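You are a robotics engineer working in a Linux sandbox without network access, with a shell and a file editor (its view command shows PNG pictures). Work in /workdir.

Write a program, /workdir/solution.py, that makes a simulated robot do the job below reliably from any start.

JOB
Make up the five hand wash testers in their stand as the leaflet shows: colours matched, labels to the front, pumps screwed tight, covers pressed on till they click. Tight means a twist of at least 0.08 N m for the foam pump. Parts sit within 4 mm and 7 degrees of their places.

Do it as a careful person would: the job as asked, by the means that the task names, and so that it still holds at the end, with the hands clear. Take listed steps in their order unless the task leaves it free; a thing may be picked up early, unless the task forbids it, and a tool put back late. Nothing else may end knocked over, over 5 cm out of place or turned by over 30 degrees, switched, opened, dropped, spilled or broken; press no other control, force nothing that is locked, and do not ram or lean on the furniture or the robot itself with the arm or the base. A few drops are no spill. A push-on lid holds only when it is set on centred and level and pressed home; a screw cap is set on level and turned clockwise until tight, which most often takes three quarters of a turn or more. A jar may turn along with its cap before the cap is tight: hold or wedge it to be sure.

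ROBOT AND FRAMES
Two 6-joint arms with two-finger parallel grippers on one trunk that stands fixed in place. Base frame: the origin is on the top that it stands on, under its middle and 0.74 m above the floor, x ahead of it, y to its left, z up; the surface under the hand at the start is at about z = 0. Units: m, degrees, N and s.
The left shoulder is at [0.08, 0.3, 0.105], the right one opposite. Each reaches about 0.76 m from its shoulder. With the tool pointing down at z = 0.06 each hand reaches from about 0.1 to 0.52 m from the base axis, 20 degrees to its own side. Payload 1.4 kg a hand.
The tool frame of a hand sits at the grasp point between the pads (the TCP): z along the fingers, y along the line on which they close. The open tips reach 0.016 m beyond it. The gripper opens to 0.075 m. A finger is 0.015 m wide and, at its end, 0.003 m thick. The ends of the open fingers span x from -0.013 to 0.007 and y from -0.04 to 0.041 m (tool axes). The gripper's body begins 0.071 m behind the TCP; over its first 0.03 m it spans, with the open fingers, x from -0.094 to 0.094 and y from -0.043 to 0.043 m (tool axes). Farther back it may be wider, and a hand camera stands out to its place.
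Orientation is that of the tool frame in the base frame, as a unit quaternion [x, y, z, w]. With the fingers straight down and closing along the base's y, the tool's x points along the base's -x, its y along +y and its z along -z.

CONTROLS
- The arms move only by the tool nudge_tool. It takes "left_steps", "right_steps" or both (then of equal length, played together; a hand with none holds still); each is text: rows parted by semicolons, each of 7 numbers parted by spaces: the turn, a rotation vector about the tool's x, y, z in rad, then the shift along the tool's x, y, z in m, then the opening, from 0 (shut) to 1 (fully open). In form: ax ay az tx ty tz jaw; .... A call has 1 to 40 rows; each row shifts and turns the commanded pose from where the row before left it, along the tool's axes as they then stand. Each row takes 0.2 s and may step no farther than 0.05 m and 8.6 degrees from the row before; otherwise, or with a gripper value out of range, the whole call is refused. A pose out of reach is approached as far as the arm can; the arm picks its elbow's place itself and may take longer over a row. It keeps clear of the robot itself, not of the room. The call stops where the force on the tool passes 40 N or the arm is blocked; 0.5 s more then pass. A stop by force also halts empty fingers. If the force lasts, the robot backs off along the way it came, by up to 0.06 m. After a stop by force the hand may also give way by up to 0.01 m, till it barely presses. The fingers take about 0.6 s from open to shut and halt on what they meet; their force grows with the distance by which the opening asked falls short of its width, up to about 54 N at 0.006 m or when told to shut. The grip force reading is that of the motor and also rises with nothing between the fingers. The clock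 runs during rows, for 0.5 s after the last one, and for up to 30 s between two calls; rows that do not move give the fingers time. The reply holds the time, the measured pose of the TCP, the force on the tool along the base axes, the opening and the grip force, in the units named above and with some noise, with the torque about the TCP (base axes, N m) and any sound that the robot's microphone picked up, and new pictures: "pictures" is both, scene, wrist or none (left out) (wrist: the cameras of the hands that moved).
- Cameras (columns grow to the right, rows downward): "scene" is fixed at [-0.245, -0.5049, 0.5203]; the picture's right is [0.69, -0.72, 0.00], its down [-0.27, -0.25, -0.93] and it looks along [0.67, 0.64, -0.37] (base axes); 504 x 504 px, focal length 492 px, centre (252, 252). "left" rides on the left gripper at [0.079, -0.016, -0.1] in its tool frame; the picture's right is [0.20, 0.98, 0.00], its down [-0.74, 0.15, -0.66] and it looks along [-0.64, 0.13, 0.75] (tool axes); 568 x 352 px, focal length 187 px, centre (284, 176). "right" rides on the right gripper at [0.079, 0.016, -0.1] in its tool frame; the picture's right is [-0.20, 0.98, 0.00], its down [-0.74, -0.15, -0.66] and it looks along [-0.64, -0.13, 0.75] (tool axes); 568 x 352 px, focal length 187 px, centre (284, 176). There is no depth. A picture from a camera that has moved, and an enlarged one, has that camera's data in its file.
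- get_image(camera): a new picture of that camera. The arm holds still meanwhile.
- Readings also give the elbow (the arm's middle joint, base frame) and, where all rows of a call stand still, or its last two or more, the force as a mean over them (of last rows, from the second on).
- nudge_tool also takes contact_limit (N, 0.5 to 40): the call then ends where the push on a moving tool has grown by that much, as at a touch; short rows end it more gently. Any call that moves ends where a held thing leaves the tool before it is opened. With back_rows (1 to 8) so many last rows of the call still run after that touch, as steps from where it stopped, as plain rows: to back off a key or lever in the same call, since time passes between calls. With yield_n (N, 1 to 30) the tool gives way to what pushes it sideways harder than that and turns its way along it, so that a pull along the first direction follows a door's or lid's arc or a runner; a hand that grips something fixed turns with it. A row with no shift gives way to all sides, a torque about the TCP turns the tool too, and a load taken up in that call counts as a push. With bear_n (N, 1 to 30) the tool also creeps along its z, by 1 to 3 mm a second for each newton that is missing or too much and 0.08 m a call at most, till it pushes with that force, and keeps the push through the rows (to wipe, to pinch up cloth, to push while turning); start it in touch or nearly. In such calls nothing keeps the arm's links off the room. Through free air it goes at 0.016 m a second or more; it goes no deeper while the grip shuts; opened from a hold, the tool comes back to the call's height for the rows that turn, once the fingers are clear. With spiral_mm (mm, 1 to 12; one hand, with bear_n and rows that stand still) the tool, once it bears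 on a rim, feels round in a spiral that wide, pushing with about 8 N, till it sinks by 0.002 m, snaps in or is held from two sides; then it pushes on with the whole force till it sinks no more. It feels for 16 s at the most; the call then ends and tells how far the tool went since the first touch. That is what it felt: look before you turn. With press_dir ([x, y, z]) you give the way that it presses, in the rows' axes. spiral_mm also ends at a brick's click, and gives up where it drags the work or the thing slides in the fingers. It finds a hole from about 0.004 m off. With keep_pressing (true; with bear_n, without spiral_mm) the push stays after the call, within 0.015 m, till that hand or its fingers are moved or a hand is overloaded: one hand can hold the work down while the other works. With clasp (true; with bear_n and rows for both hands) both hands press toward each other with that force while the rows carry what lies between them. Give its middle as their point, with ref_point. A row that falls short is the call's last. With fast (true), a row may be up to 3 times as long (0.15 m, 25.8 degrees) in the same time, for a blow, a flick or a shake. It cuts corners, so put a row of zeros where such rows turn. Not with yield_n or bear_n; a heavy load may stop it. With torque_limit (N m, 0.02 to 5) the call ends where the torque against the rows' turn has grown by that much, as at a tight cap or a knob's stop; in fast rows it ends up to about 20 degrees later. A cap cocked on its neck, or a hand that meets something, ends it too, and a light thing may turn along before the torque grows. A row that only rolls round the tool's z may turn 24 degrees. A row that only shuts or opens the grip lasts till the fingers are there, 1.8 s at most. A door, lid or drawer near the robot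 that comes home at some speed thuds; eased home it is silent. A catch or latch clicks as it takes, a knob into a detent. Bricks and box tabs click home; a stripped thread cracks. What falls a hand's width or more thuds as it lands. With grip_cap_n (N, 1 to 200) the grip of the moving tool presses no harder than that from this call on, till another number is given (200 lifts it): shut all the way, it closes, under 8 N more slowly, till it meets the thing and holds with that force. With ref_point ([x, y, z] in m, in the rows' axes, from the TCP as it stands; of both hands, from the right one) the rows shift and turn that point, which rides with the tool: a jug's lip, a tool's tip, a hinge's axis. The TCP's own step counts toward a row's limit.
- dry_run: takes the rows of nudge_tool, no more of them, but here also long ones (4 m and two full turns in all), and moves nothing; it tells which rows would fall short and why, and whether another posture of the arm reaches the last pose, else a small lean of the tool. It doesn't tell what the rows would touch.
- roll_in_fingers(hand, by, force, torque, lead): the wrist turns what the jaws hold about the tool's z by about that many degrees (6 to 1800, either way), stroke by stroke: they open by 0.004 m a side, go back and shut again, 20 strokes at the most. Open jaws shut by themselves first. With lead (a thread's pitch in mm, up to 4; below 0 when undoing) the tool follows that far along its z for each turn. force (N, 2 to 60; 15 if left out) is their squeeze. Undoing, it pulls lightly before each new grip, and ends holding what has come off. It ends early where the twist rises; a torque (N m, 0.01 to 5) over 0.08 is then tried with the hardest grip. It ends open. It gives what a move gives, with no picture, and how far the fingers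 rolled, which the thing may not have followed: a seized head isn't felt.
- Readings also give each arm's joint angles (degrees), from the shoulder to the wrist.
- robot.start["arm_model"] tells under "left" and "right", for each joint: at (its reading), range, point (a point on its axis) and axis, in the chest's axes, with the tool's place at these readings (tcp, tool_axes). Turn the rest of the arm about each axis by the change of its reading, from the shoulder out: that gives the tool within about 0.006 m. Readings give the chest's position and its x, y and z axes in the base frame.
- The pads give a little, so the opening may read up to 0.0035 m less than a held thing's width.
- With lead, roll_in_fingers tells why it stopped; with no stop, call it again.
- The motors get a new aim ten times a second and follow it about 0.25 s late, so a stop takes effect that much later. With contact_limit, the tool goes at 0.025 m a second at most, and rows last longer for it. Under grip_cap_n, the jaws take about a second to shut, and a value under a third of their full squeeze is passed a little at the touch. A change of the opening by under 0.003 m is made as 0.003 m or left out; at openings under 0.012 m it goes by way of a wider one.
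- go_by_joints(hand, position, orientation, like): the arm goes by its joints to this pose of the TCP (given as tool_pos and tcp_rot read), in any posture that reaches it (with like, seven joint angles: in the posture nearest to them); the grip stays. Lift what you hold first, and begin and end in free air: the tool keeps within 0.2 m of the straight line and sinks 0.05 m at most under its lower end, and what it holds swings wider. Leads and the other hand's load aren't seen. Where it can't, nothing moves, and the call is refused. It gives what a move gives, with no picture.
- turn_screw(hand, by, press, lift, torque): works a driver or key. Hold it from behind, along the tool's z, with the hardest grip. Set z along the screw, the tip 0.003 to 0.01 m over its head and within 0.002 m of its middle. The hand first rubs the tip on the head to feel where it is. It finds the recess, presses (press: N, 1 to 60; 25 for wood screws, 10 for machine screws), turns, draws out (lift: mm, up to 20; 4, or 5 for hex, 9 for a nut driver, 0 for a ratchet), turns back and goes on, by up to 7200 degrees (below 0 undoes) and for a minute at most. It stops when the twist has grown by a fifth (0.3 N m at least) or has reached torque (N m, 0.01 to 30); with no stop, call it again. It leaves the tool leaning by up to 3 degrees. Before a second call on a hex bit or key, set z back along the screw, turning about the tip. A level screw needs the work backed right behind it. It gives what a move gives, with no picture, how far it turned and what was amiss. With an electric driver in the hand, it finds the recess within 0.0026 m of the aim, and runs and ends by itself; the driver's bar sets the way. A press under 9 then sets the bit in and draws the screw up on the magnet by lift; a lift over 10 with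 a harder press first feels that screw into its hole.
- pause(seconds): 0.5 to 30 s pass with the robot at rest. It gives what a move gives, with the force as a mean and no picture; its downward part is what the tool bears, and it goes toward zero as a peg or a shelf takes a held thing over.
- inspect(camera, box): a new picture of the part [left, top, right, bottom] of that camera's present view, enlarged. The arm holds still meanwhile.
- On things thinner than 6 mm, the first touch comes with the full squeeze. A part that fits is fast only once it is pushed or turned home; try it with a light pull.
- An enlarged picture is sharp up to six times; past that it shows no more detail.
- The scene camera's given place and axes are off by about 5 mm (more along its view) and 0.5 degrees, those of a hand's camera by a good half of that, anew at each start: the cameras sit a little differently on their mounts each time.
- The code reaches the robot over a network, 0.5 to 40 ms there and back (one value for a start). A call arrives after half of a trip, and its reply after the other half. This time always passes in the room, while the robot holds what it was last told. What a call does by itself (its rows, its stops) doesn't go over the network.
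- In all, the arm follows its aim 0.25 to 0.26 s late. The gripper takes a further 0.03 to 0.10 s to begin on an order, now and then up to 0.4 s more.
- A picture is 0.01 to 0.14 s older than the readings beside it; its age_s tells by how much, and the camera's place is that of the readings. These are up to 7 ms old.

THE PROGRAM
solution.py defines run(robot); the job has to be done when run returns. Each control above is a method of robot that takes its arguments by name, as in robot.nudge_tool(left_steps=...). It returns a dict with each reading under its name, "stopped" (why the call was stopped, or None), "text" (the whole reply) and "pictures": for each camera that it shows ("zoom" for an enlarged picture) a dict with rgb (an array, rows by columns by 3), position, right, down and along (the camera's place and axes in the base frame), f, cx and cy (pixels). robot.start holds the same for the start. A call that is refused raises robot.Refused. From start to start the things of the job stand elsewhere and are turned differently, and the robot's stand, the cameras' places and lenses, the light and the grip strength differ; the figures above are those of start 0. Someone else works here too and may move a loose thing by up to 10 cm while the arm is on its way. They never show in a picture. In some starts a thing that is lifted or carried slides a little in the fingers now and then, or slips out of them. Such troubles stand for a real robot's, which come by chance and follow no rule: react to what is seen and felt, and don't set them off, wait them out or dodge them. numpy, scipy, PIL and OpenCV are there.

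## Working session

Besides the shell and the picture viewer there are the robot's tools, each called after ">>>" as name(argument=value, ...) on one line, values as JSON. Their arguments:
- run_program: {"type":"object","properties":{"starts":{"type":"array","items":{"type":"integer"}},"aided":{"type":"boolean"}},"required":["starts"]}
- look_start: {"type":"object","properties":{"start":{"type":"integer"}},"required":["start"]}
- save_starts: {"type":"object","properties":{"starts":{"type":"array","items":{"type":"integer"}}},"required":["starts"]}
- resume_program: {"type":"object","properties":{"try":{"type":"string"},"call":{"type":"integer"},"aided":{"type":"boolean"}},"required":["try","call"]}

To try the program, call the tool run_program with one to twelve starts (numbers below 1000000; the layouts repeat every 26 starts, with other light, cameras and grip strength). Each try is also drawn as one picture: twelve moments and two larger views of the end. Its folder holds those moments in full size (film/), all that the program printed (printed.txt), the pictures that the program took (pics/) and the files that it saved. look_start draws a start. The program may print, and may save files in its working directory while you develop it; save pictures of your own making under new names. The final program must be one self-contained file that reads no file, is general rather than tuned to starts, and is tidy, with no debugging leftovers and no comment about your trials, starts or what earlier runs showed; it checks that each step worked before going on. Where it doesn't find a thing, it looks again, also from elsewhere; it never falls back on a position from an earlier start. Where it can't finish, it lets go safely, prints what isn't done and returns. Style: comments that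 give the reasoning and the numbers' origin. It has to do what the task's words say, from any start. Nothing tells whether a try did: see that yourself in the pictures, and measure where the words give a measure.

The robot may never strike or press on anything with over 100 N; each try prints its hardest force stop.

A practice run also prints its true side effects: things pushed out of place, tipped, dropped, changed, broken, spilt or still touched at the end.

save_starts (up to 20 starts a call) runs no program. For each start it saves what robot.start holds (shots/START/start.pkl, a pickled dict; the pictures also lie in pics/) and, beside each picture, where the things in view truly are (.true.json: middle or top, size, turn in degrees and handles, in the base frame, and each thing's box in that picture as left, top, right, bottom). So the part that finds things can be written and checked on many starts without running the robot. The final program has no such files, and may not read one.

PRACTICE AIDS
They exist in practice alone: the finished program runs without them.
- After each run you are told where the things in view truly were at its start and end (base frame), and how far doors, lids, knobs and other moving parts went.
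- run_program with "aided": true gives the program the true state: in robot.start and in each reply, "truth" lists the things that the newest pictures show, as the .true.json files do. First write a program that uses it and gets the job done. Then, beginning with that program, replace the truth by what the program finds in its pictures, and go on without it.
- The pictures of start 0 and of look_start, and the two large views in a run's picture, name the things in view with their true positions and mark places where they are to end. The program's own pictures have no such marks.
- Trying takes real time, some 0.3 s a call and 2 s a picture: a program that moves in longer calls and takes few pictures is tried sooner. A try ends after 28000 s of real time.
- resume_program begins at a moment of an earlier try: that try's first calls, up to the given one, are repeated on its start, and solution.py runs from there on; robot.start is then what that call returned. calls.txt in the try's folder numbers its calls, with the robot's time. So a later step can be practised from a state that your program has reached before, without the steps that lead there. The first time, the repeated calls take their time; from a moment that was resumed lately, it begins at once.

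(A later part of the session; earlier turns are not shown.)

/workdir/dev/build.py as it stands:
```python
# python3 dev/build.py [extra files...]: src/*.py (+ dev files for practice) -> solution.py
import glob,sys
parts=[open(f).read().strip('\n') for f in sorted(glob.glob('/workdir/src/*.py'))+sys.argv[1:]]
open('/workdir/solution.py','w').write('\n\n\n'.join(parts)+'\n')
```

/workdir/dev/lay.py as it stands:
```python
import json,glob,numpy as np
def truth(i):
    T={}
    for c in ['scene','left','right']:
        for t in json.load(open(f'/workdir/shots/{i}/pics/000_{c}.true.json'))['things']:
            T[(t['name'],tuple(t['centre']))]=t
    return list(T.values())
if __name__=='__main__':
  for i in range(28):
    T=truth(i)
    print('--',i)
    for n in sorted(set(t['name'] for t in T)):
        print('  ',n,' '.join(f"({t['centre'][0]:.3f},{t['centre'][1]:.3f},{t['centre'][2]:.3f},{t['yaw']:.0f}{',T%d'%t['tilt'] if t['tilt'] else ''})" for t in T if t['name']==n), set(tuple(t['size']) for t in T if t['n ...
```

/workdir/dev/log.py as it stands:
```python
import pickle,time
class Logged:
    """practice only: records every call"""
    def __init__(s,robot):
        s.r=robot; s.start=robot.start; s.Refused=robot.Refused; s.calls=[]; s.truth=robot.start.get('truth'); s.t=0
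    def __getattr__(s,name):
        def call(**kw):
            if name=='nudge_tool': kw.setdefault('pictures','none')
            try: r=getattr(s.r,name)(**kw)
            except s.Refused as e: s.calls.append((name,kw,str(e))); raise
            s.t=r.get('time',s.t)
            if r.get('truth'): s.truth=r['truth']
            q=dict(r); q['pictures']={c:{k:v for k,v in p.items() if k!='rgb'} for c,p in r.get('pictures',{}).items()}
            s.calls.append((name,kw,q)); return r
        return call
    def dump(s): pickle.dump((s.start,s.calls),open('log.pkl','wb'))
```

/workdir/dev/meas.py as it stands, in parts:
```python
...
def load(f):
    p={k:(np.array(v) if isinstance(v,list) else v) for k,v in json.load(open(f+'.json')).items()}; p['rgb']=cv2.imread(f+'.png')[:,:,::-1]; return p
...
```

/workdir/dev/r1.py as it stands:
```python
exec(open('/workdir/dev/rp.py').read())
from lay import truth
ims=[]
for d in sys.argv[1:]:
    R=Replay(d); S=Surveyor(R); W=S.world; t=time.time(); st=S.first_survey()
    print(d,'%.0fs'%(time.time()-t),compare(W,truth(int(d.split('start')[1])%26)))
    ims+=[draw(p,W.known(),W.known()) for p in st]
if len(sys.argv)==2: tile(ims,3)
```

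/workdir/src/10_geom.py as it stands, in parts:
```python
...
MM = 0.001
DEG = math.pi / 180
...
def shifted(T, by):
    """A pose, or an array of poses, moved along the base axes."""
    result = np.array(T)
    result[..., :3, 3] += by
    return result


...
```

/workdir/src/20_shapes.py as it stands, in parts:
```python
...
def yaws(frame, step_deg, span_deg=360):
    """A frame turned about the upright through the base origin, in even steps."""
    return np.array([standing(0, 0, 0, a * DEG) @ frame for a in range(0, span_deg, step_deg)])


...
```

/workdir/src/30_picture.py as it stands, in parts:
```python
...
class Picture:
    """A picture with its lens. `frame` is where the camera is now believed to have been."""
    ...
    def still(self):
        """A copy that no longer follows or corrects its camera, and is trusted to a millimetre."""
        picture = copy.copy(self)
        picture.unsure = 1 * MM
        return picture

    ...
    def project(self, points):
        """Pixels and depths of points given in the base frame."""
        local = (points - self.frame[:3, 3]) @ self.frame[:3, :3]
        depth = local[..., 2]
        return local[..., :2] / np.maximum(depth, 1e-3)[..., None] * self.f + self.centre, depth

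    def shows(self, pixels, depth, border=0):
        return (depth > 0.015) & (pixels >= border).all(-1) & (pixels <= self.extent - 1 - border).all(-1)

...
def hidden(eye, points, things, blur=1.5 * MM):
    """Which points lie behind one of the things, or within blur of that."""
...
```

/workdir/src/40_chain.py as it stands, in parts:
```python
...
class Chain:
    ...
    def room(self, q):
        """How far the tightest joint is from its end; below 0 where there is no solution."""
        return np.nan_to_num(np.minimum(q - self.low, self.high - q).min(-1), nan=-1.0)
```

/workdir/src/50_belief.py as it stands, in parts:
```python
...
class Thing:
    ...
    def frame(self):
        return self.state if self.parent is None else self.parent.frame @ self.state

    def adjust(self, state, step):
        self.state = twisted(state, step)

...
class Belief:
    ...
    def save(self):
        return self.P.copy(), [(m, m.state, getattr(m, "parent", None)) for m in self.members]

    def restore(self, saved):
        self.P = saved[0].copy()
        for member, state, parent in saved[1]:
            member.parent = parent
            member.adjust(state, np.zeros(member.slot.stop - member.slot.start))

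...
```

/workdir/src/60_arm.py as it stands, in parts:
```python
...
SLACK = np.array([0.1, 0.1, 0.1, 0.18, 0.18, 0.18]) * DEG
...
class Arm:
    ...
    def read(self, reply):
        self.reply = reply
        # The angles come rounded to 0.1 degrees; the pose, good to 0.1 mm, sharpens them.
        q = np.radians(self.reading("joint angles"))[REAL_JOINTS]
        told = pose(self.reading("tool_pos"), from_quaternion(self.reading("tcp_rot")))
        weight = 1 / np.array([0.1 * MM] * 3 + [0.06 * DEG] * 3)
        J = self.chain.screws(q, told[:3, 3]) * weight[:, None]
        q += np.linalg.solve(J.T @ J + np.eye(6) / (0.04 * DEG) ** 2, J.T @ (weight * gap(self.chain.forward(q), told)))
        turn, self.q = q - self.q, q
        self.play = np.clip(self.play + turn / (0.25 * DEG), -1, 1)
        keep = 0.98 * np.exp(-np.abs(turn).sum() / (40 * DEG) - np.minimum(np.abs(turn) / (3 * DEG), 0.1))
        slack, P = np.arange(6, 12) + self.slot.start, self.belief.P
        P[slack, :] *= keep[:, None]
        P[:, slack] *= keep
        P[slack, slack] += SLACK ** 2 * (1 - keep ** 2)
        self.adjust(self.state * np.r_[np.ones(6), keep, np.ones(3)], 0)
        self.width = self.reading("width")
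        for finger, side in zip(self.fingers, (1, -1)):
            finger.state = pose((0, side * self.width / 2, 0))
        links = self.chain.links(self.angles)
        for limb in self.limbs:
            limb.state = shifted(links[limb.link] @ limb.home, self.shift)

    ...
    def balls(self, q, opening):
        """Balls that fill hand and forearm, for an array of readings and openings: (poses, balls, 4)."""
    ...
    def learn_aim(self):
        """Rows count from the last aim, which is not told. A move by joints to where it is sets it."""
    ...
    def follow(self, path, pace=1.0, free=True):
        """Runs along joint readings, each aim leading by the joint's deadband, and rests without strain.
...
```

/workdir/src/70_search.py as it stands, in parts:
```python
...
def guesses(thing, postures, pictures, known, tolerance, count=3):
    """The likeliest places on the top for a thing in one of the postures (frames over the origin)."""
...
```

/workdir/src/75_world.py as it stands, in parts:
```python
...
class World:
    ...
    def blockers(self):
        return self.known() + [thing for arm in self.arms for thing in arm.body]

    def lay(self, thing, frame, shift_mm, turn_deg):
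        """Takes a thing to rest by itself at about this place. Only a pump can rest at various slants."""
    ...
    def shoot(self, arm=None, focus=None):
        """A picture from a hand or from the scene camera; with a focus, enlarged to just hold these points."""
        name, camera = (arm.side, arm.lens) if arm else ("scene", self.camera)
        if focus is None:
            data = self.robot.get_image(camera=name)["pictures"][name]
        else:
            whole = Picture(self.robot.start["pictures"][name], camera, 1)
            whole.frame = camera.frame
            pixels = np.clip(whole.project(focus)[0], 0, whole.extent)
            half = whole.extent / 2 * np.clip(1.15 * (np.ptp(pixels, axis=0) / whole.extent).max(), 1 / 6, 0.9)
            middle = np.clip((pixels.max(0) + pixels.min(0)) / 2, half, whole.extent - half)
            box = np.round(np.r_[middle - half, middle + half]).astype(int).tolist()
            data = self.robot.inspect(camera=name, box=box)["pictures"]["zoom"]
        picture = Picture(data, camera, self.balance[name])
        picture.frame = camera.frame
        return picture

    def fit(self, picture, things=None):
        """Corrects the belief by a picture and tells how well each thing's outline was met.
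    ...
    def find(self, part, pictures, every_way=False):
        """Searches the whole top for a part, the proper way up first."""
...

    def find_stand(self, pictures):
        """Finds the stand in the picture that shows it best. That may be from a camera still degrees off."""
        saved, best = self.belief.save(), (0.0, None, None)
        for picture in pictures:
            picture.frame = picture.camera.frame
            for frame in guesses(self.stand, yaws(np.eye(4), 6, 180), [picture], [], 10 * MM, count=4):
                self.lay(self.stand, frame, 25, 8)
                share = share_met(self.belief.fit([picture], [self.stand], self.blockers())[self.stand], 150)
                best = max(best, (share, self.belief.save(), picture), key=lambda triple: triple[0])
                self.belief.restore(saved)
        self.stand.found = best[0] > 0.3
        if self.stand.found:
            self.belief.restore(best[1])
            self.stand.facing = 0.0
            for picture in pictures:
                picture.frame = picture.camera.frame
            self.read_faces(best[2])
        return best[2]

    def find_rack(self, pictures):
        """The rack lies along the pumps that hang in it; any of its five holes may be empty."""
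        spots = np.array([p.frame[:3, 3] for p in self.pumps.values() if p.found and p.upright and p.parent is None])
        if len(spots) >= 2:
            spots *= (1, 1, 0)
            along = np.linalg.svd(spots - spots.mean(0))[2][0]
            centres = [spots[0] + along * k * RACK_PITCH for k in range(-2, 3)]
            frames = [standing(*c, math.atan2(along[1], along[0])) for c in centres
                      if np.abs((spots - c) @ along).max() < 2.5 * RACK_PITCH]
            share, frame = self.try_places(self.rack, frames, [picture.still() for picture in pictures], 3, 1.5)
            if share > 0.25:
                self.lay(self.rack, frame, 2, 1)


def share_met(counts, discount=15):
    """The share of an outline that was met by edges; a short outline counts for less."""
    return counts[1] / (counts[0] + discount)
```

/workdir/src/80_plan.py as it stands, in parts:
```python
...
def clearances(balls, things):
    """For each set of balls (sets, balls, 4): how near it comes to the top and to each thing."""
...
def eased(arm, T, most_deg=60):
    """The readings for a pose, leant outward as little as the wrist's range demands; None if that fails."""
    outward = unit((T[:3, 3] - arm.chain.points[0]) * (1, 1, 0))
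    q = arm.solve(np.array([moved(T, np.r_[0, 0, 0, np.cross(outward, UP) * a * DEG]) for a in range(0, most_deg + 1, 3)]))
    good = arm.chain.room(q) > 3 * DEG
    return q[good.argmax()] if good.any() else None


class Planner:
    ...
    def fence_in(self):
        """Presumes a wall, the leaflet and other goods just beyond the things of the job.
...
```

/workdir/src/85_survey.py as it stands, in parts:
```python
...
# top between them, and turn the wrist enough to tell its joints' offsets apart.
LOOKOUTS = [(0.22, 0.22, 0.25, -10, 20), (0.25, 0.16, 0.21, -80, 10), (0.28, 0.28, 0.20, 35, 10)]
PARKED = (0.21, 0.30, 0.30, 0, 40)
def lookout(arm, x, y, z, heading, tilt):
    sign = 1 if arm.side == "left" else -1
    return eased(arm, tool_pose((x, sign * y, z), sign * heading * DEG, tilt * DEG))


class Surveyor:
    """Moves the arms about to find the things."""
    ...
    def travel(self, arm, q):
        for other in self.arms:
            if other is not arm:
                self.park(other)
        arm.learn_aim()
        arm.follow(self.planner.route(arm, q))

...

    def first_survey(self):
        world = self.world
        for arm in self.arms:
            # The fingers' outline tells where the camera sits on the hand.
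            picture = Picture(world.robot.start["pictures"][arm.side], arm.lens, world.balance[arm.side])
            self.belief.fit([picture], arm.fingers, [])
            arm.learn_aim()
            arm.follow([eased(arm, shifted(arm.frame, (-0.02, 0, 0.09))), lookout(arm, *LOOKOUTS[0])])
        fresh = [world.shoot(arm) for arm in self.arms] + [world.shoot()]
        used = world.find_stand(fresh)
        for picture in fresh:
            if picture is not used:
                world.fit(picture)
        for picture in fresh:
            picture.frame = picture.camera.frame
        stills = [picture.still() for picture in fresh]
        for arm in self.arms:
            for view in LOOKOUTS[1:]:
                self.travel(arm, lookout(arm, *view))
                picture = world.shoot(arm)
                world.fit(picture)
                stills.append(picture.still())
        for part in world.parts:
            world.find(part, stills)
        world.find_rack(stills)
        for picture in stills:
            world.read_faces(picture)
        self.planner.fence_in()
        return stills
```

View /workdir/dev/m.png

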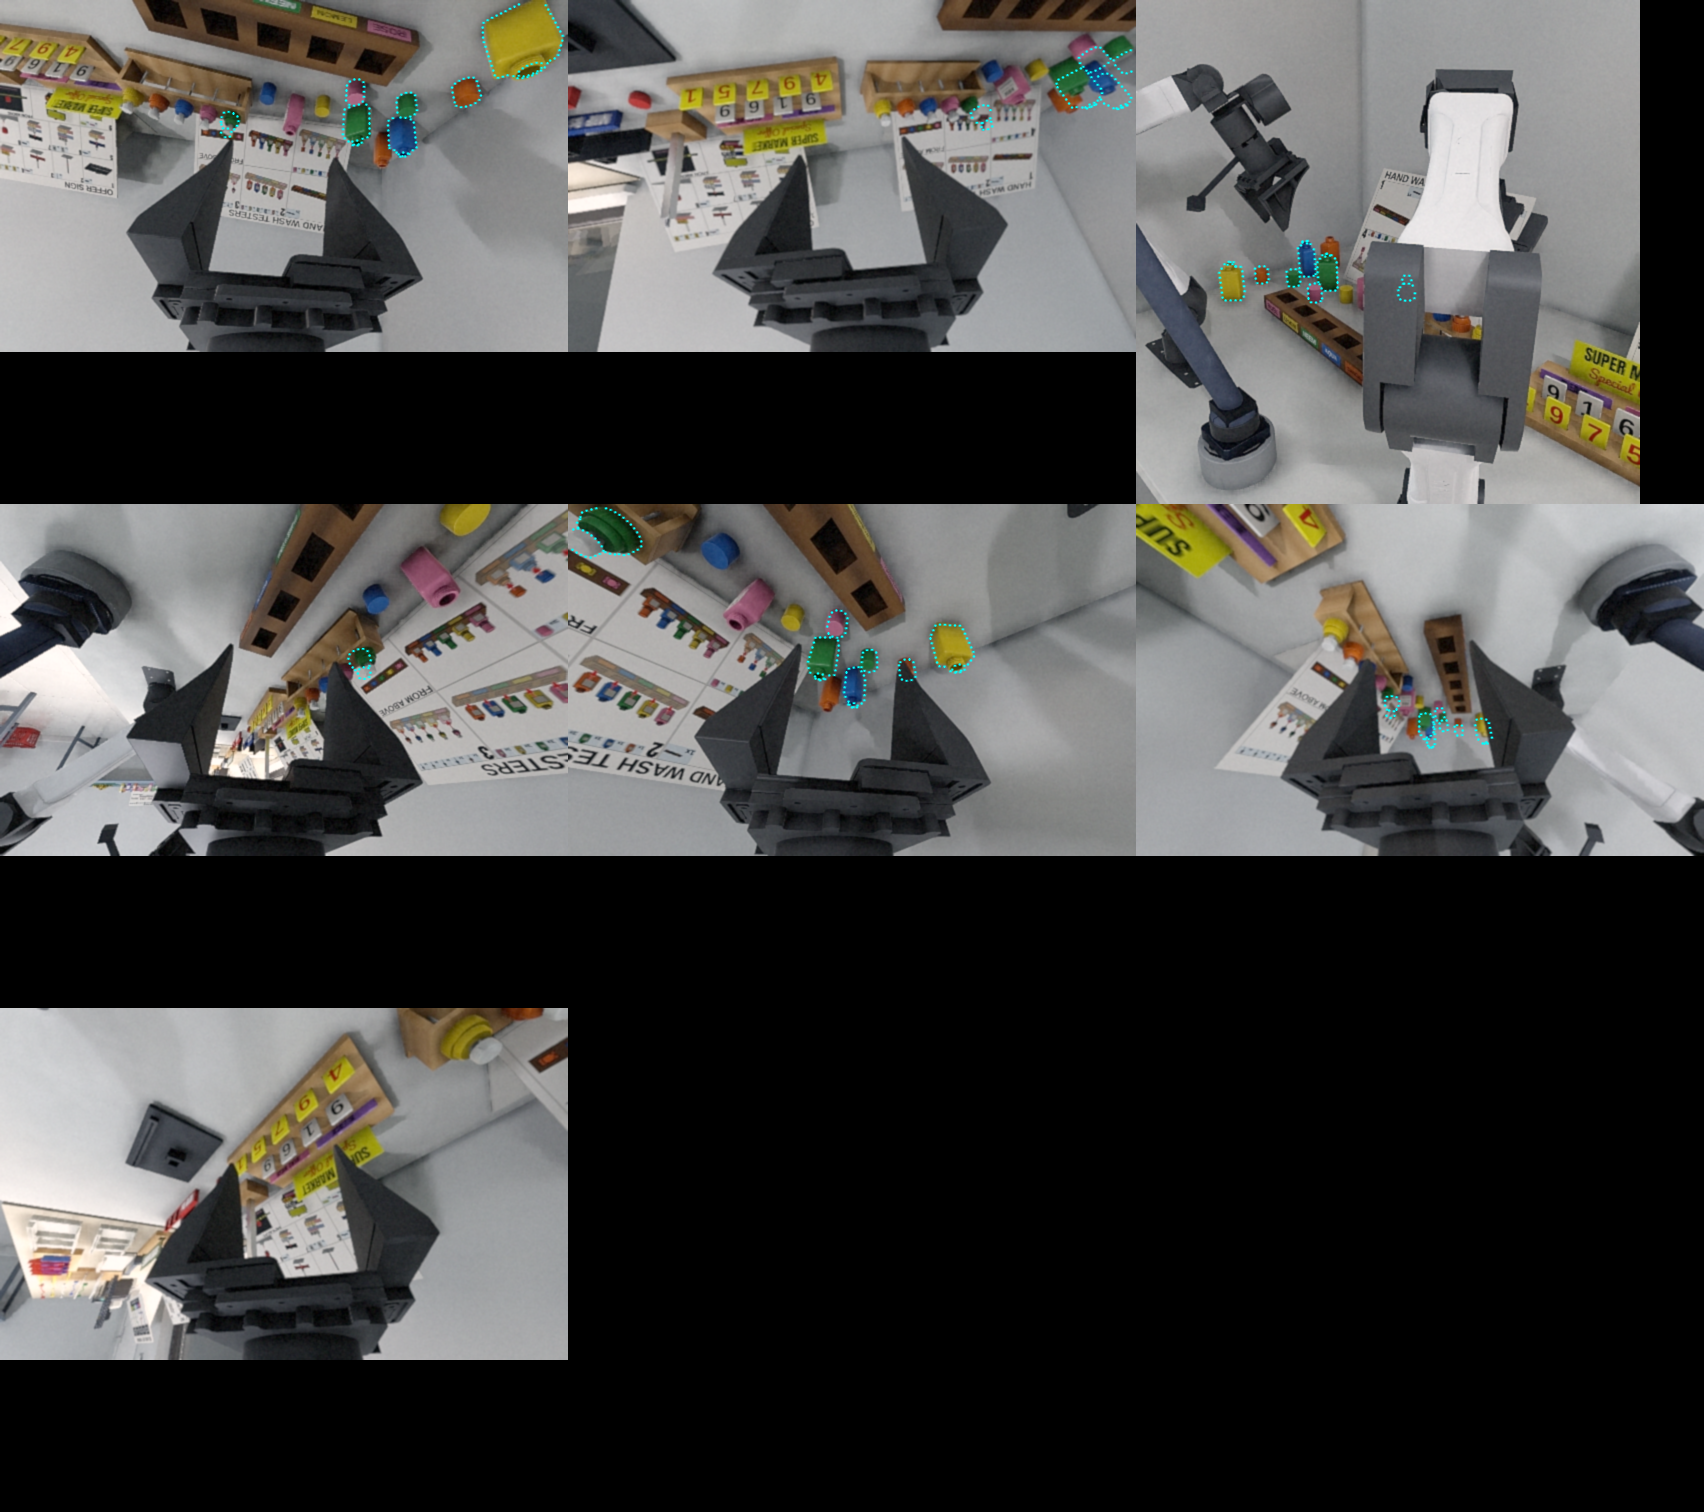

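```bash
cd /workdir && cat > dev/t13.py <<'E'
exec(open('/workdir/dev/rp.py').read())
import itertools
class R: start=pickle.load(open('/workdir/shots/3/start.pkl','rb'))
S=Surveyor(R); W=S.world
G=np.array([(x,y,.04) for x in np.arange(.08,.64,.04) for y in np.arange(-.32,.51,.04) if min(math.hypot(x-.06,y-.3),math.hypot(x-.06,y+.3))>.1 and (x<.54 or y>.28) and (y>-.24 or x>.3)])
ST=np.array([(x,y,.03) for x in(.13,.25,.37) for y in(-.14,0,.12,.24,.34)])
C=[]
for a in S.arms:
    p=Picture(R.start['pictures'][a.side],a.lens,1); sg=1 if a.side=='left' else -1
    for v in itertools.product((.15,.2,.25,.3,.35),(0,.07,.14,.21,.28),(.2,.25,.3),range(-120,121,20),(-40,-30,-20,-10,0,15)):
        q=lookout(a,*v)
        if q is None or a.chain.room(q)<4*DEG: continue
        B=a.balls(q[None],.075)[0]
        if (B[:-4,2]-B[:-4,3]).min()<.18 or (sg*B[:,1]+B[:,3]).max()>.38 or (B[:,0]+B[:,3]).max()>.43 or clearances(B[None],S.planner.fixed).min()<.029: continue
        a.q=q; a.adjust(a.state,0); p.frame=a.lens.frame; eye=p.frame[:3,3]
        def vis(X):
            d=X-eye; dist=np.linalg.norm(d,axis=1)
            return p.shows(*p.project(X),border=18)&~hidden(eye,X,a.fingers+a.body[-1:],5*MM)&(-d[:,2]/dist>.5)&(dist<.62)
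        C.append((a.side,v,vis(G),vis(ST).mean(),q))
pickle.dump((G,C),open('/workdir/dev/t13.pkl','wb'))
print(len(C))
for side in('left','right'):
    for c in sorted([c for c in C if c[0]==side],key=lambda c:-c[3]-c[2].mean())[:4]: print(c[0],c[1],round(c[2].mean(),2),round(c[3],2),np.round(c[4]/DEG))
n=np.zeros(len(G))
for side in('left','right','left','right','left','right'):
    c=max([c for c in C if c[0]==side],key=lambda c:(c[2]*.4**n).sum()+10*c[3]); n+=c[2]; print(c[0],c[1],round(c[2].mean(),2),round(c[3],2),np.round(c[4]/DEG),[(n>=k).mean().round(2) for k in(1,2,3)])
E
time python3 dev/t13.py
```

```text
2954
left (0.2, 0.07, 0.25, 20, -10) 0.58 0.8 [41. -9. 89. 82. 74. 61.]
left (0.15, 0.07, 0.25, -20, -10) 0.54 0.8 [ 54. -12.  88.  82.  77.  35.]
left (0.2, 0.07, 0.3, 20, 0) 0.59 0.73 [ 46. -13.  80.  84.  84.  68.]
left (0.2, 0.07, 0.25, 20, 0) 0.58 0.73 [ 48. -11.  88.  82.  86.  68.]
right (0.2, 0, 0.3, 0, -20) 0.6 0.93 [47.  3. 70. 81. 63. 46.]
right (0.2, 0, 0.3, 0, -30) 0.56 0.93 [43.  6. 69. 83. 53. 39.]
right (0.15, 0, 0.3, -20, -20) 0.55 0.93 [56.  0. 70. 82. 65. 36.]
right (0.2, 0, 0.25, 0, -20) 0.59 0.87 [48.  8. 73. 84. 67. 47.]
left (0.2, 0.07, 0.3, 20, 0) 0.59 0.73 [ 46. -13.  80.  84.  84.  68.] [np.float64(0.59), np.float64(0.0), np.float64(0.0)]
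right (0.3, 0, 0.3, 40, -30) 0.59 0.8 [30. 14. 64. 81. 50. 69.] [np.float64(0.82), np.float64(0.35), np.float64(0.0)]
left (0.2, 0, 0.3, 40, 0) 0.57 0.6 [55. -3. 73. 83. 86. 96.] [np.float64(0.9), np.float64(0.63), np.float64(0.21)]
right (0.25, 0, 0.25, 40, -40) 0.53 0.8 [33. 13. 80. 82. 43. 67.] [np.float64(0.92), np.float64(0.8), np.float64(0.43)]
left (0.35, 0.28, 0.3, -120, -30) 0.41 0.33 [ 33. -11.  91.  82. 130. -88.] [np.float64(1.0), np.float64(0.84), np.float64(0.6)]
right (0.2, 0, 0.25, 0, -20) 0.59 0.87 [48.  8. 73. 84. 67. 47.] [np.float64(1.0), np.float64(0.87), np.float64(0.72)]
real	0m16.322s
user	0m16.422s
sys	0m0.068s
```

```bash
cd /workdir && python3 - <<'E'
p='/workdir/src/75_world.py'; s=open(p).read()
s=s.replace('''        picture = Picture(data, camera, self.balance[name])
        picture.frame = camera.frame
        return picture
''','''        return self.develop(data, name, camera)

    def develop(self, data, name, camera):
        picture = Picture(data, camera, self.balance[name])
        picture.frame, picture.replies = camera.frame, [arm.reply for arm in self.arms]
        return picture

    def recall(self, picture):
        """Sets the arms, in the belief, as they stood for an earlier picture."""
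        for arm, reply in zip(self.arms, picture.replies):
            if reply is not arm.reply:
                arm.read(reply)
        picture.frame = picture.camera.frame
''')
a=s.index("    def find_stand(self, pictures):"); b=s.index("    def find_rack(")
s=s[:a]+'''    def find_stand(self, pictures):
        """Finds the stand in the picture that shows it best. That may be from a camera still degrees off."""
        self.stand.found, saved, best = False, self.belief.save(), (0.0, None, None)
        for picture in pictures:
            self.recall(picture)
            before = self.belief.save()
            for frame in guesses(self.stand, yaws(np.eye(4), 6, 180), [picture], [], 10 * MM, count=2):
                self.lay(self.stand, frame, 20, 6)
                counts = self.belief.fit([picture], [self.stand], self.blockers())[self.stand]
                best = max(best, (share_met(counts, 100), self.belief.save(), picture), key=lambda triple: triple[0])
                self.belief.restore(before)
                picture.frame = picture.camera.frame
        self.stand.found = best[0] > 0.4
        if self.stand.found:
            self.recall(best[2])
            self.stand.facing = 0.0
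        self.belief.restore(best[1] if self.stand.found else saved)

'''+s[b:]
open(p,'w').write(s)

p='/workdir/src/60_arm.py'; s=open(p).read()
s=s.replace('''        P[slack, slack] += SLACK ** 2 * (1 - keep ** 2)
''','''        P[slack, slack] += SLACK ** 2 * (1 - keep ** 2)
        P[slack - 6, slack - 6] += (SLACK / 4) ** 2 * (1 - keep ** 2)
''')
open(p,'w').write(s)

p='/workdir/src/85_survey.py'; s=open(p).read()
s=s.replace("LOOKOUTS = [(0.22, 0.22, 0.25, -10, 20), (0.25, 0.16, 0.21, -80, 10), (0.28, 0.28, 0.20, 35, 10)]",
"LOOKOUTS = [(0.24, 0.24, 0.23, 0, 0), (0.35, 0.27, 0.3, -120, -30), (0.3, 0.03, 0.28, 40, -30), (0.2, 0.03, 0.3, 0, -20)]")
a=s.index("    def first_survey(self):")
s=s[:a]+'''    def first_survey(self):
        world = self.world
        first = world.robot.start["pictures"]
        pictures = [world.develop(first["scene"], "scene", world.camera)]
        for arm in self.arms:
            # The fingers' outline tells where the camera sits on the hand.
            pictures.append(world.develop(first[arm.side], arm.side, arm.lens))
            self.belief.fit(pictures[-1:], arm.fingers, [])
        for arm in self.arms:
            arm.learn_aim()
            arm.follow([eased(arm, shifted(arm.frame, (-0.02, 0, 0.09))), lookout(arm, *PARKED)])
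        for arm in self.arms:
            for view in LOOKOUTS:
                self.travel(arm, lookout(arm, *view))
                pictures.append(world.shoot(arm))
        pictures.append(world.shoot())
        world.find_stand(pictures[3:])
        for searching in (False, True, True, False):
            stills = []
            for picture in pictures:
                world.recall(picture)
                world.fit(picture)
                stills.append(picture.still())
            for part in world.parts:
                if searching and not part.found:
                    world.find(part, stills)
            if searching and not world.rack.found:
                world.find_rack(stills)
        self.planner.fence_in()
        return stills
'''
open(p,'w').write(s)
E
cat > dev/x4.py <<'E'
def run(robot):
    robot=Logged(robot)
    class Done(Exception): pass
    def stop(*a): raise Done()
    try:
        S=Surveyor(robot); S.world.find_stand=stop; S.first_survey()
    except Done: pass
    finally: robot.dump()
E
python3 dev/build.py dev/log.py dev/x4.py
```

```text
(no output)
```

>>> run_program(starts=[0,6,23,13,25], aided=true)

```text
start 0: the program ran to its end; ended at 43 s after 22 calls; force stops 0; side effects: none; picture: runs/014_start0/film.png
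truly, at the start (base frame, m): tester stand middle [0.286, 0.166, 0.017], turned -97.0 degrees; tester bottle middle [0.444, 0.204, 0.044], turned -13.0 degrees; tester bottle middle [0.251, 0.459, 0.044], turned 131.0 degrees; tester bottle middle [0.442, 0.346, 0.044], turned 136.0 degrees; tester bottle middle [0.46, 0.452, 0.044], turned 71.0 degrees; tester bottle middle [0.529, 0.442, 0.044], turned -170.0 degrees; foam pump middle [0.425, 0.03, 0.065], turned -98.0 degrees; pump cover middle [0.381, 0.318, 0.017], turned 85.0 degrees; foam pump middle [0.405, -0.119, 0.065], turned -48.0 degrees; pump cover middle [0.429, 0.264, 0.017], turned 111.0 degrees; foam pump middle [0.432, 0.079, 0.065], turned 2.0 degrees; pump cover middle [0.396, 0.422, 0.017], turned 76.0 degrees; foam pump middle [0.418, -0.02, 0.065], turned 52.0 degrees; pump cover middle [0.416, 0.145, 0.017], turned 96.0 degrees; foam pump middle [0.411, -0.069, 0.065], turned 102.0 degrees; pump cover middle [0.349, 0.492, 0.017], turned -128.0 degrees
truly, at the end (base frame, m): tester stand middle [0.286, 0.166, 0.017], turned -97.0 degrees; tester bottle middle [0.444, 0.204, 0.044], turned -13.0 degrees; tester bottle middle [0.251, 0.459, 0.044], turned 131.0 degrees; tester bottle middle [0.442, 0.346, 0.044], turned 136.0 degrees; tester bottle middle [0.46, 0.452, 0.044], turned 71.0 degrees; tester bottle middle [0.529, 0.442, 0.044], turned -170.0 degrees; foam pump middle [0.425, 0.03, 0.065], turned -98.0 degrees; pump cover middle [0.381, 0.318, 0.017], turned 85.0 degrees; foam pump middle [0.405, -0.119, 0.065], turned -48.0 degrees; pump cover middle [0.429, 0.264, 0.017], turned 111.0 degrees; foam pump middle [0.432, 0.079, 0.065], turned 2.0 degrees; pump cover middle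 [0.396, 0.422, 0.017], turned 76.0 degrees; foam pump middle [0.418, -0.02, 0.065], turned 52.0 degrees; pump cover middle [0.416, 0.145, 0.017], turned 96.0 degrees; foam pump middle [0.411, -0.069, 0.065], turned 102.0 degrees; pump cover middle [0.349, 0.492, 0.017], turned -128.0 degrees

start 6: the program ran to its end; ended at 44 s after 22 calls; force stops 0; side effects: none; picture: runs/014_start6/film.png
truly, at the start (base frame, m): tester stand middle [0.234, 0.054, 0.017], turned -83.0 degrees; tester bottle middle [0.217, 0.361, 0.044], turned -32.0 degrees; tester bottle middle [0.318, 0.417, 0.044], turned 29.0 degrees; tester bottle middle [0.498, -0.235, 0.044], turned 16.0 degrees; tester bottle middle [0.424, 0.187, 0.044], turned 158.0 degrees; tester bottle middle [0.455, 0.349, 0.044], turned 171.0 degrees; foam pump middle [0.4, -0.055, 0.065], turned -90.0 degrees; pump cover middle [0.437, 0.12, 0.017], turned 119.0 degrees; foam pump middle [0.382, -0.286, 0.022], turned -133.0 degrees; pump cover middle [0.331, 0.139, 0.017], turned 107.0 degrees; foam pump middle [0.4, -0.005, 0.065], turned 10.0 degrees; pump cover middle [0.445, 0.263, 0.017], turned 86.0 degrees; foam pump middle [0.4, -0.105, 0.065], turned 60.0 degrees; pump cover middle [0.341, 0.068, 0.017], turned 82.0 degrees; foam pump middle [0.4, -0.155, 0.065], turned 110.0 degrees; pump cover middle [0.32, 0.338, 0.017], turned 71.0 degrees
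truly, at the end (base frame, m): tester stand middle [0.234, 0.054, 0.017], turned -83.0 degrees; tester bottle middle [0.217, 0.361, 0.044], turned -32.0 degrees; tester bottle middle [0.318, 0.417, 0.044], turned 29.0 degrees; tester bottle middle [0.498, -0.235, 0.044], turned 16.0 degrees; tester bottle middle [0.424, 0.187, 0.044], turned 158.0 degrees; tester bottle middle [0.455, 0.349, 0.044], turned 171.0 degrees; foam pump middle [0.4, -0.055, 0.065], turned -90.0 degrees; pump cover middle [0.437, 0.12, 0.017], turned 119.0 degrees; foam pump middle [0.382, -0.286, 0.022], turned -133.0 degrees; pump cover middle [0.331, 0.139, 0.017], turned 107.0 degrees; foam pump middle [0.4, -0.005, 0.065], turned 10.0 degrees; pump cover middle [0.445, 0.263, 0.017], turned 86.0 degrees; foam pump middle [0.4, -0.105, 0.065], turned 60.0 degrees; pump cover middle [0.341, 0.068, 0.017], turned 82.0 degrees; foam pump middle [0.4, -0.155, 0.065], turned 110.0 degrees; pump cover middle [0.32, 0.338, 0.017], turned 71.0 degrees

start 23: the program ran to its end; ended at 44 s after 22 calls; force stops 0; side effects: none; picture: runs/014_start23/film.png
truly, at the start (base frame, m): tester stand middle [0.196, 0.062, 0.017], turned 93.0 degrees; tester bottle middle [0.334, 0.144, 0.044], turned -89.0 degrees; tester bottle middle [0.467, 0.372, 0.044], turned -158.0 degrees; tester bottle middle [0.338, 0.076, 0.044], turned -83.0 degrees; tester bottle middle [0.083, 0.095, 0.044], turned 59.0 degrees; tester bottle middle [0.357, 0.265, 0.044], turned -82.0 degrees; foam pump middle [0.321, -0.053, 0.065], turned -95.0 degrees; pump cover middle [0.229, 0.299, 0.017], turned -144.0 degrees; foam pump middle [0.307, -0.202, 0.065], turned -45.0 degrees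; pump cover middle [0.285, 0.216, 0.017], turned 64.0 degrees; foam pump middle [0.326, -0.003, 0.065], turned 5.0 degrees; pump cover middle [0.295, 0.274, 0.017], turned 76.0 degrees; foam pump middle [0.317, -0.103, 0.065], turned 55.0 degrees; pump cover middle [0.279, 0.104, 0.017], turned -146.0 degrees; foam pump middle [0.312, -0.153, 0.065], turned 105.0 degrees; pump cover middle [0.37, 0.329, 0.017], turned 79.0 degrees
truly, at the end (base frame, m): tester stand middle [0.196, 0.062, 0.017], turned 93.0 degrees; tester bottle middle [0.334, 0.144, 0.044], turned -89.0 degrees; tester bottle middle [0.467, 0.372, 0.044], turned -158.0 degrees; tester bottle middle [0.338, 0.076, 0.044], turned -83.0 degrees; tester bottle middle [0.083, 0.095, 0.044], turned 59.0 degrees; tester bottle middle [0.357, 0.265, 0.044], turned -82.0 degrees; foam pump middle [0.321, -0.053, 0.065], turned -95.0 degrees; pump cover middle [0.229, 0.299, 0.017], turned -144.0 degrees; foam pump middle [0.307, -0.202, 0.065], turned -45.0 degrees; pump cover middle [0.285, 0.216, 0.017], turned 64.0 degrees; foam pump middle [0.326, -0.003, 0.065], turned 5.0 degrees; pump cover middle [0.295, 0.274, 0.017], turned 76.0 degrees; foam pump middle [0.317, -0.103, 0.065], turned 55.0 degrees; pump cover middle [0.279, 0.104, 0.017], turned -146.0 degrees; foam pump middle [0.312, -0.153, 0.065], turned 105.0 degrees; pump cover middle [0.37, 0.329, 0.017], turned 79.0 degrees

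start 13: the program ran to its end; ended at 44 s after 22 calls; force stops 0; side effects: none; picture: runs/014_start13/film.png
truly, at the start (base frame, m): tester stand middle [0.288, 0.056, 0.017], turned -78.0 degrees; tester bottle middle [0.559, 0.341, 0.044], turned 144.0 degrees; tester bottle middle [0.42, 0.41, 0.044], turned -84.0 degrees; tester bottle middle [0.489, 0.199, 0.044], turned 112.0 degrees; tester bottle middle [0.487, 0.31, 0.044], turned 90.0 degrees; tester bottle middle [0.263, 0.355, 0.044], turned -14.0 degrees; foam pump middle [0.442, -0.078, 0.065], turned -78.0 degrees; pump cover middle [0.399, 0.231, 0.017], turned 94.0 degrees; foam pump middle [0.473, -0.225, 0.065], turned -28.0 degrees; pump cover middle [0.4, 0.115, 0.017], turned 75.0 degrees; foam pump middle [0.511, 0.083, 0.022], turned 62.0 degrees; pump cover middle [0.388, 0.3, 0.017], turned 96.0 degrees; foam pump middle [0.452, -0.127, 0.065], turned 72.0 degrees; pump cover middle [0.434, 0.047, 0.017], turned -40.0 degrees; foam pump middle [0.463, -0.176, 0.065], turned 122.0 degrees; pump cover middle [0.354, 0.382, 0.017], turned 81.0 degrees
truly, at the end (base frame, m): tester stand middle [0.288, 0.056, 0.017], turned -78.0 degrees; tester bottle middle [0.559, 0.341, 0.044], turned 144.0 degrees; tester bottle middle [0.42, 0.41, 0.044], turned -84.0 degrees; tester bottle middle [0.489, 0.199, 0.044], turned 112.0 degrees; tester bottle middle [0.487, 0.31, 0.044], turned 90.0 degrees; tester bottle middle [0.263, 0.355, 0.044], turned -14.0 degrees; foam pump middle [0.442, -0.078, 0.065], turned -78.0 degrees; pump cover middle [0.399, 0.231, 0.017], turned 94.0 degrees; foam pump middle [0.473, -0.225, 0.065], turned -28.0 degrees; pump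 cover middle [0.4, 0.115, 0.017], turned 75.0 degrees; foam pump middle [0.511, 0.083, 0.022], turned 62.0 degrees; pump cover middle [0.388, 0.3, 0.017], turned 96.0 degrees; foam pump middle [0.452, -0.127, 0.065], turned 72.0 degrees; pump cover middle [0.434, 0.047, 0.017], turned -40.0 degrees; foam pump middle [0.463, -0.176, 0.065], turned 122.0 degrees; pump cover middle [0.354, 0.382, 0.017], turned 81.0 degrees

start 25: the program ran to its end; ended at 44 s after 22 calls; force stops 0; side effects: none; picture: runs/014_start25/film.png
truly, at the start (base frame, m): tester stand middle [0.285, 0.12, 0.017], turned -90.0 degrees; tester bottle middle [0.371, 0.084, 0.044], turned 49.0 degrees; tester bottle middle [0.441, 0.349, 0.044], turned 23.0 degrees; tester bottle middle [0.137, 0.155, 0.044], turned -72.0 degrees; tester bottle middle [0.63, 0.381, 0.044], turned 29.0 degrees; tester bottle middle [0.186, 0.316, 0.044], turned 26.0 degrees; foam pump middle [0.456, 0.016, 0.065], turned -90.0 degrees; pump cover middle [0.438, 0.277, 0.017], turned 66.0 degrees; foam pump middle [0.455, -0.134, 0.065], turned -40.0 degrees; pump cover middle [0.448, 0.153, 0.017], turned -122.0 degrees; foam pump middle [0.456, 0.066, 0.065], turned 10.0 degrees; pump cover middle [0.354, 0.323, 0.017], turned 101.0 degrees; foam pump middle [0.455, -0.034, 0.065], turned 60.0 degrees; pump cover middle [0.384, 0.2, 0.017], turned 66.0 degrees; foam pump middle [0.455, -0.084, 0.065], turned 110.0 degrees; pump cover middle [0.462, 0.416, 0.017], turned 19.0 degrees
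truly, at the end (base frame, m): tester stand middle [0.285, 0.12, 0.017], turned -90.0 degrees; tester bottle middle [0.371, 0.084, 0.044], turned 49.0 degrees; tester bottle middle [0.441, 0.349, 0.044], turned 23.0 degrees; tester bottle middle [0.137, 0.155, 0.044], turned -72.0 degrees; tester bottle middle [0.63, 0.381, 0.044], turned 29.0 degrees; tester bottle middle [0.186, 0.316, 0.044], turned 26.0 degrees; foam pump middle [0.456, 0.016, 0.065], turned -90.0 degrees; pump cover middle [0.438, 0.277, 0.017], turned 66.0 degrees; foam pump middle [0.455, -0.134, 0.065], turned -40.0 degrees; pump cover middle [0.448, 0.153, 0.017], turned -122.0 degrees; foam pump middle [0.456, 0.066, 0.065], turned 10.0 degrees; pump cover middle [0.354, 0.323, 0.017], turned 101.0 degrees; foam pump middle [0.455, -0.034, 0.065], turned 60.0 degrees; pump cover middle [0.384, 0.2, 0.017], turned 66.0 degrees; foam pump middle [0.455, -0.084, 0.065], turned 110.0 degrees; pump cover middle [0.462, 0.416, 0.017], turned 19.0 degrees
```

```bash
cd /workdir && python3 dev/r1.py runs/014_start{0,13} & cd /workdir;  python3 dev/r1.py runs/014_start{23,25}; python3 dev/r1.py runs/014_start6; wait
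```

```text
runs/014_start23 55s gauge 0,-0,-0.0 median 0.9 bad ['orange pump:358mm'] missing ['orange cover']
runs/014_start25 90s gauge 1,-1,-0.1 median 1.0 bad [] missing []
runs/014_start0 62s gauge -1,-1,0.0 median 1.2 bad ['pink pump:250mm', 'yellow pump:6mm'] missing ['orange bottle', 'pink cover']
runs/014_start13 127s gauge -1,-2,0.2 median 1.1 bad ['green pump:258mm'] missing ['green cover']
runs/014_start6 61s gauge 0,3,0.1 median 0.8 bad [] missing []
```

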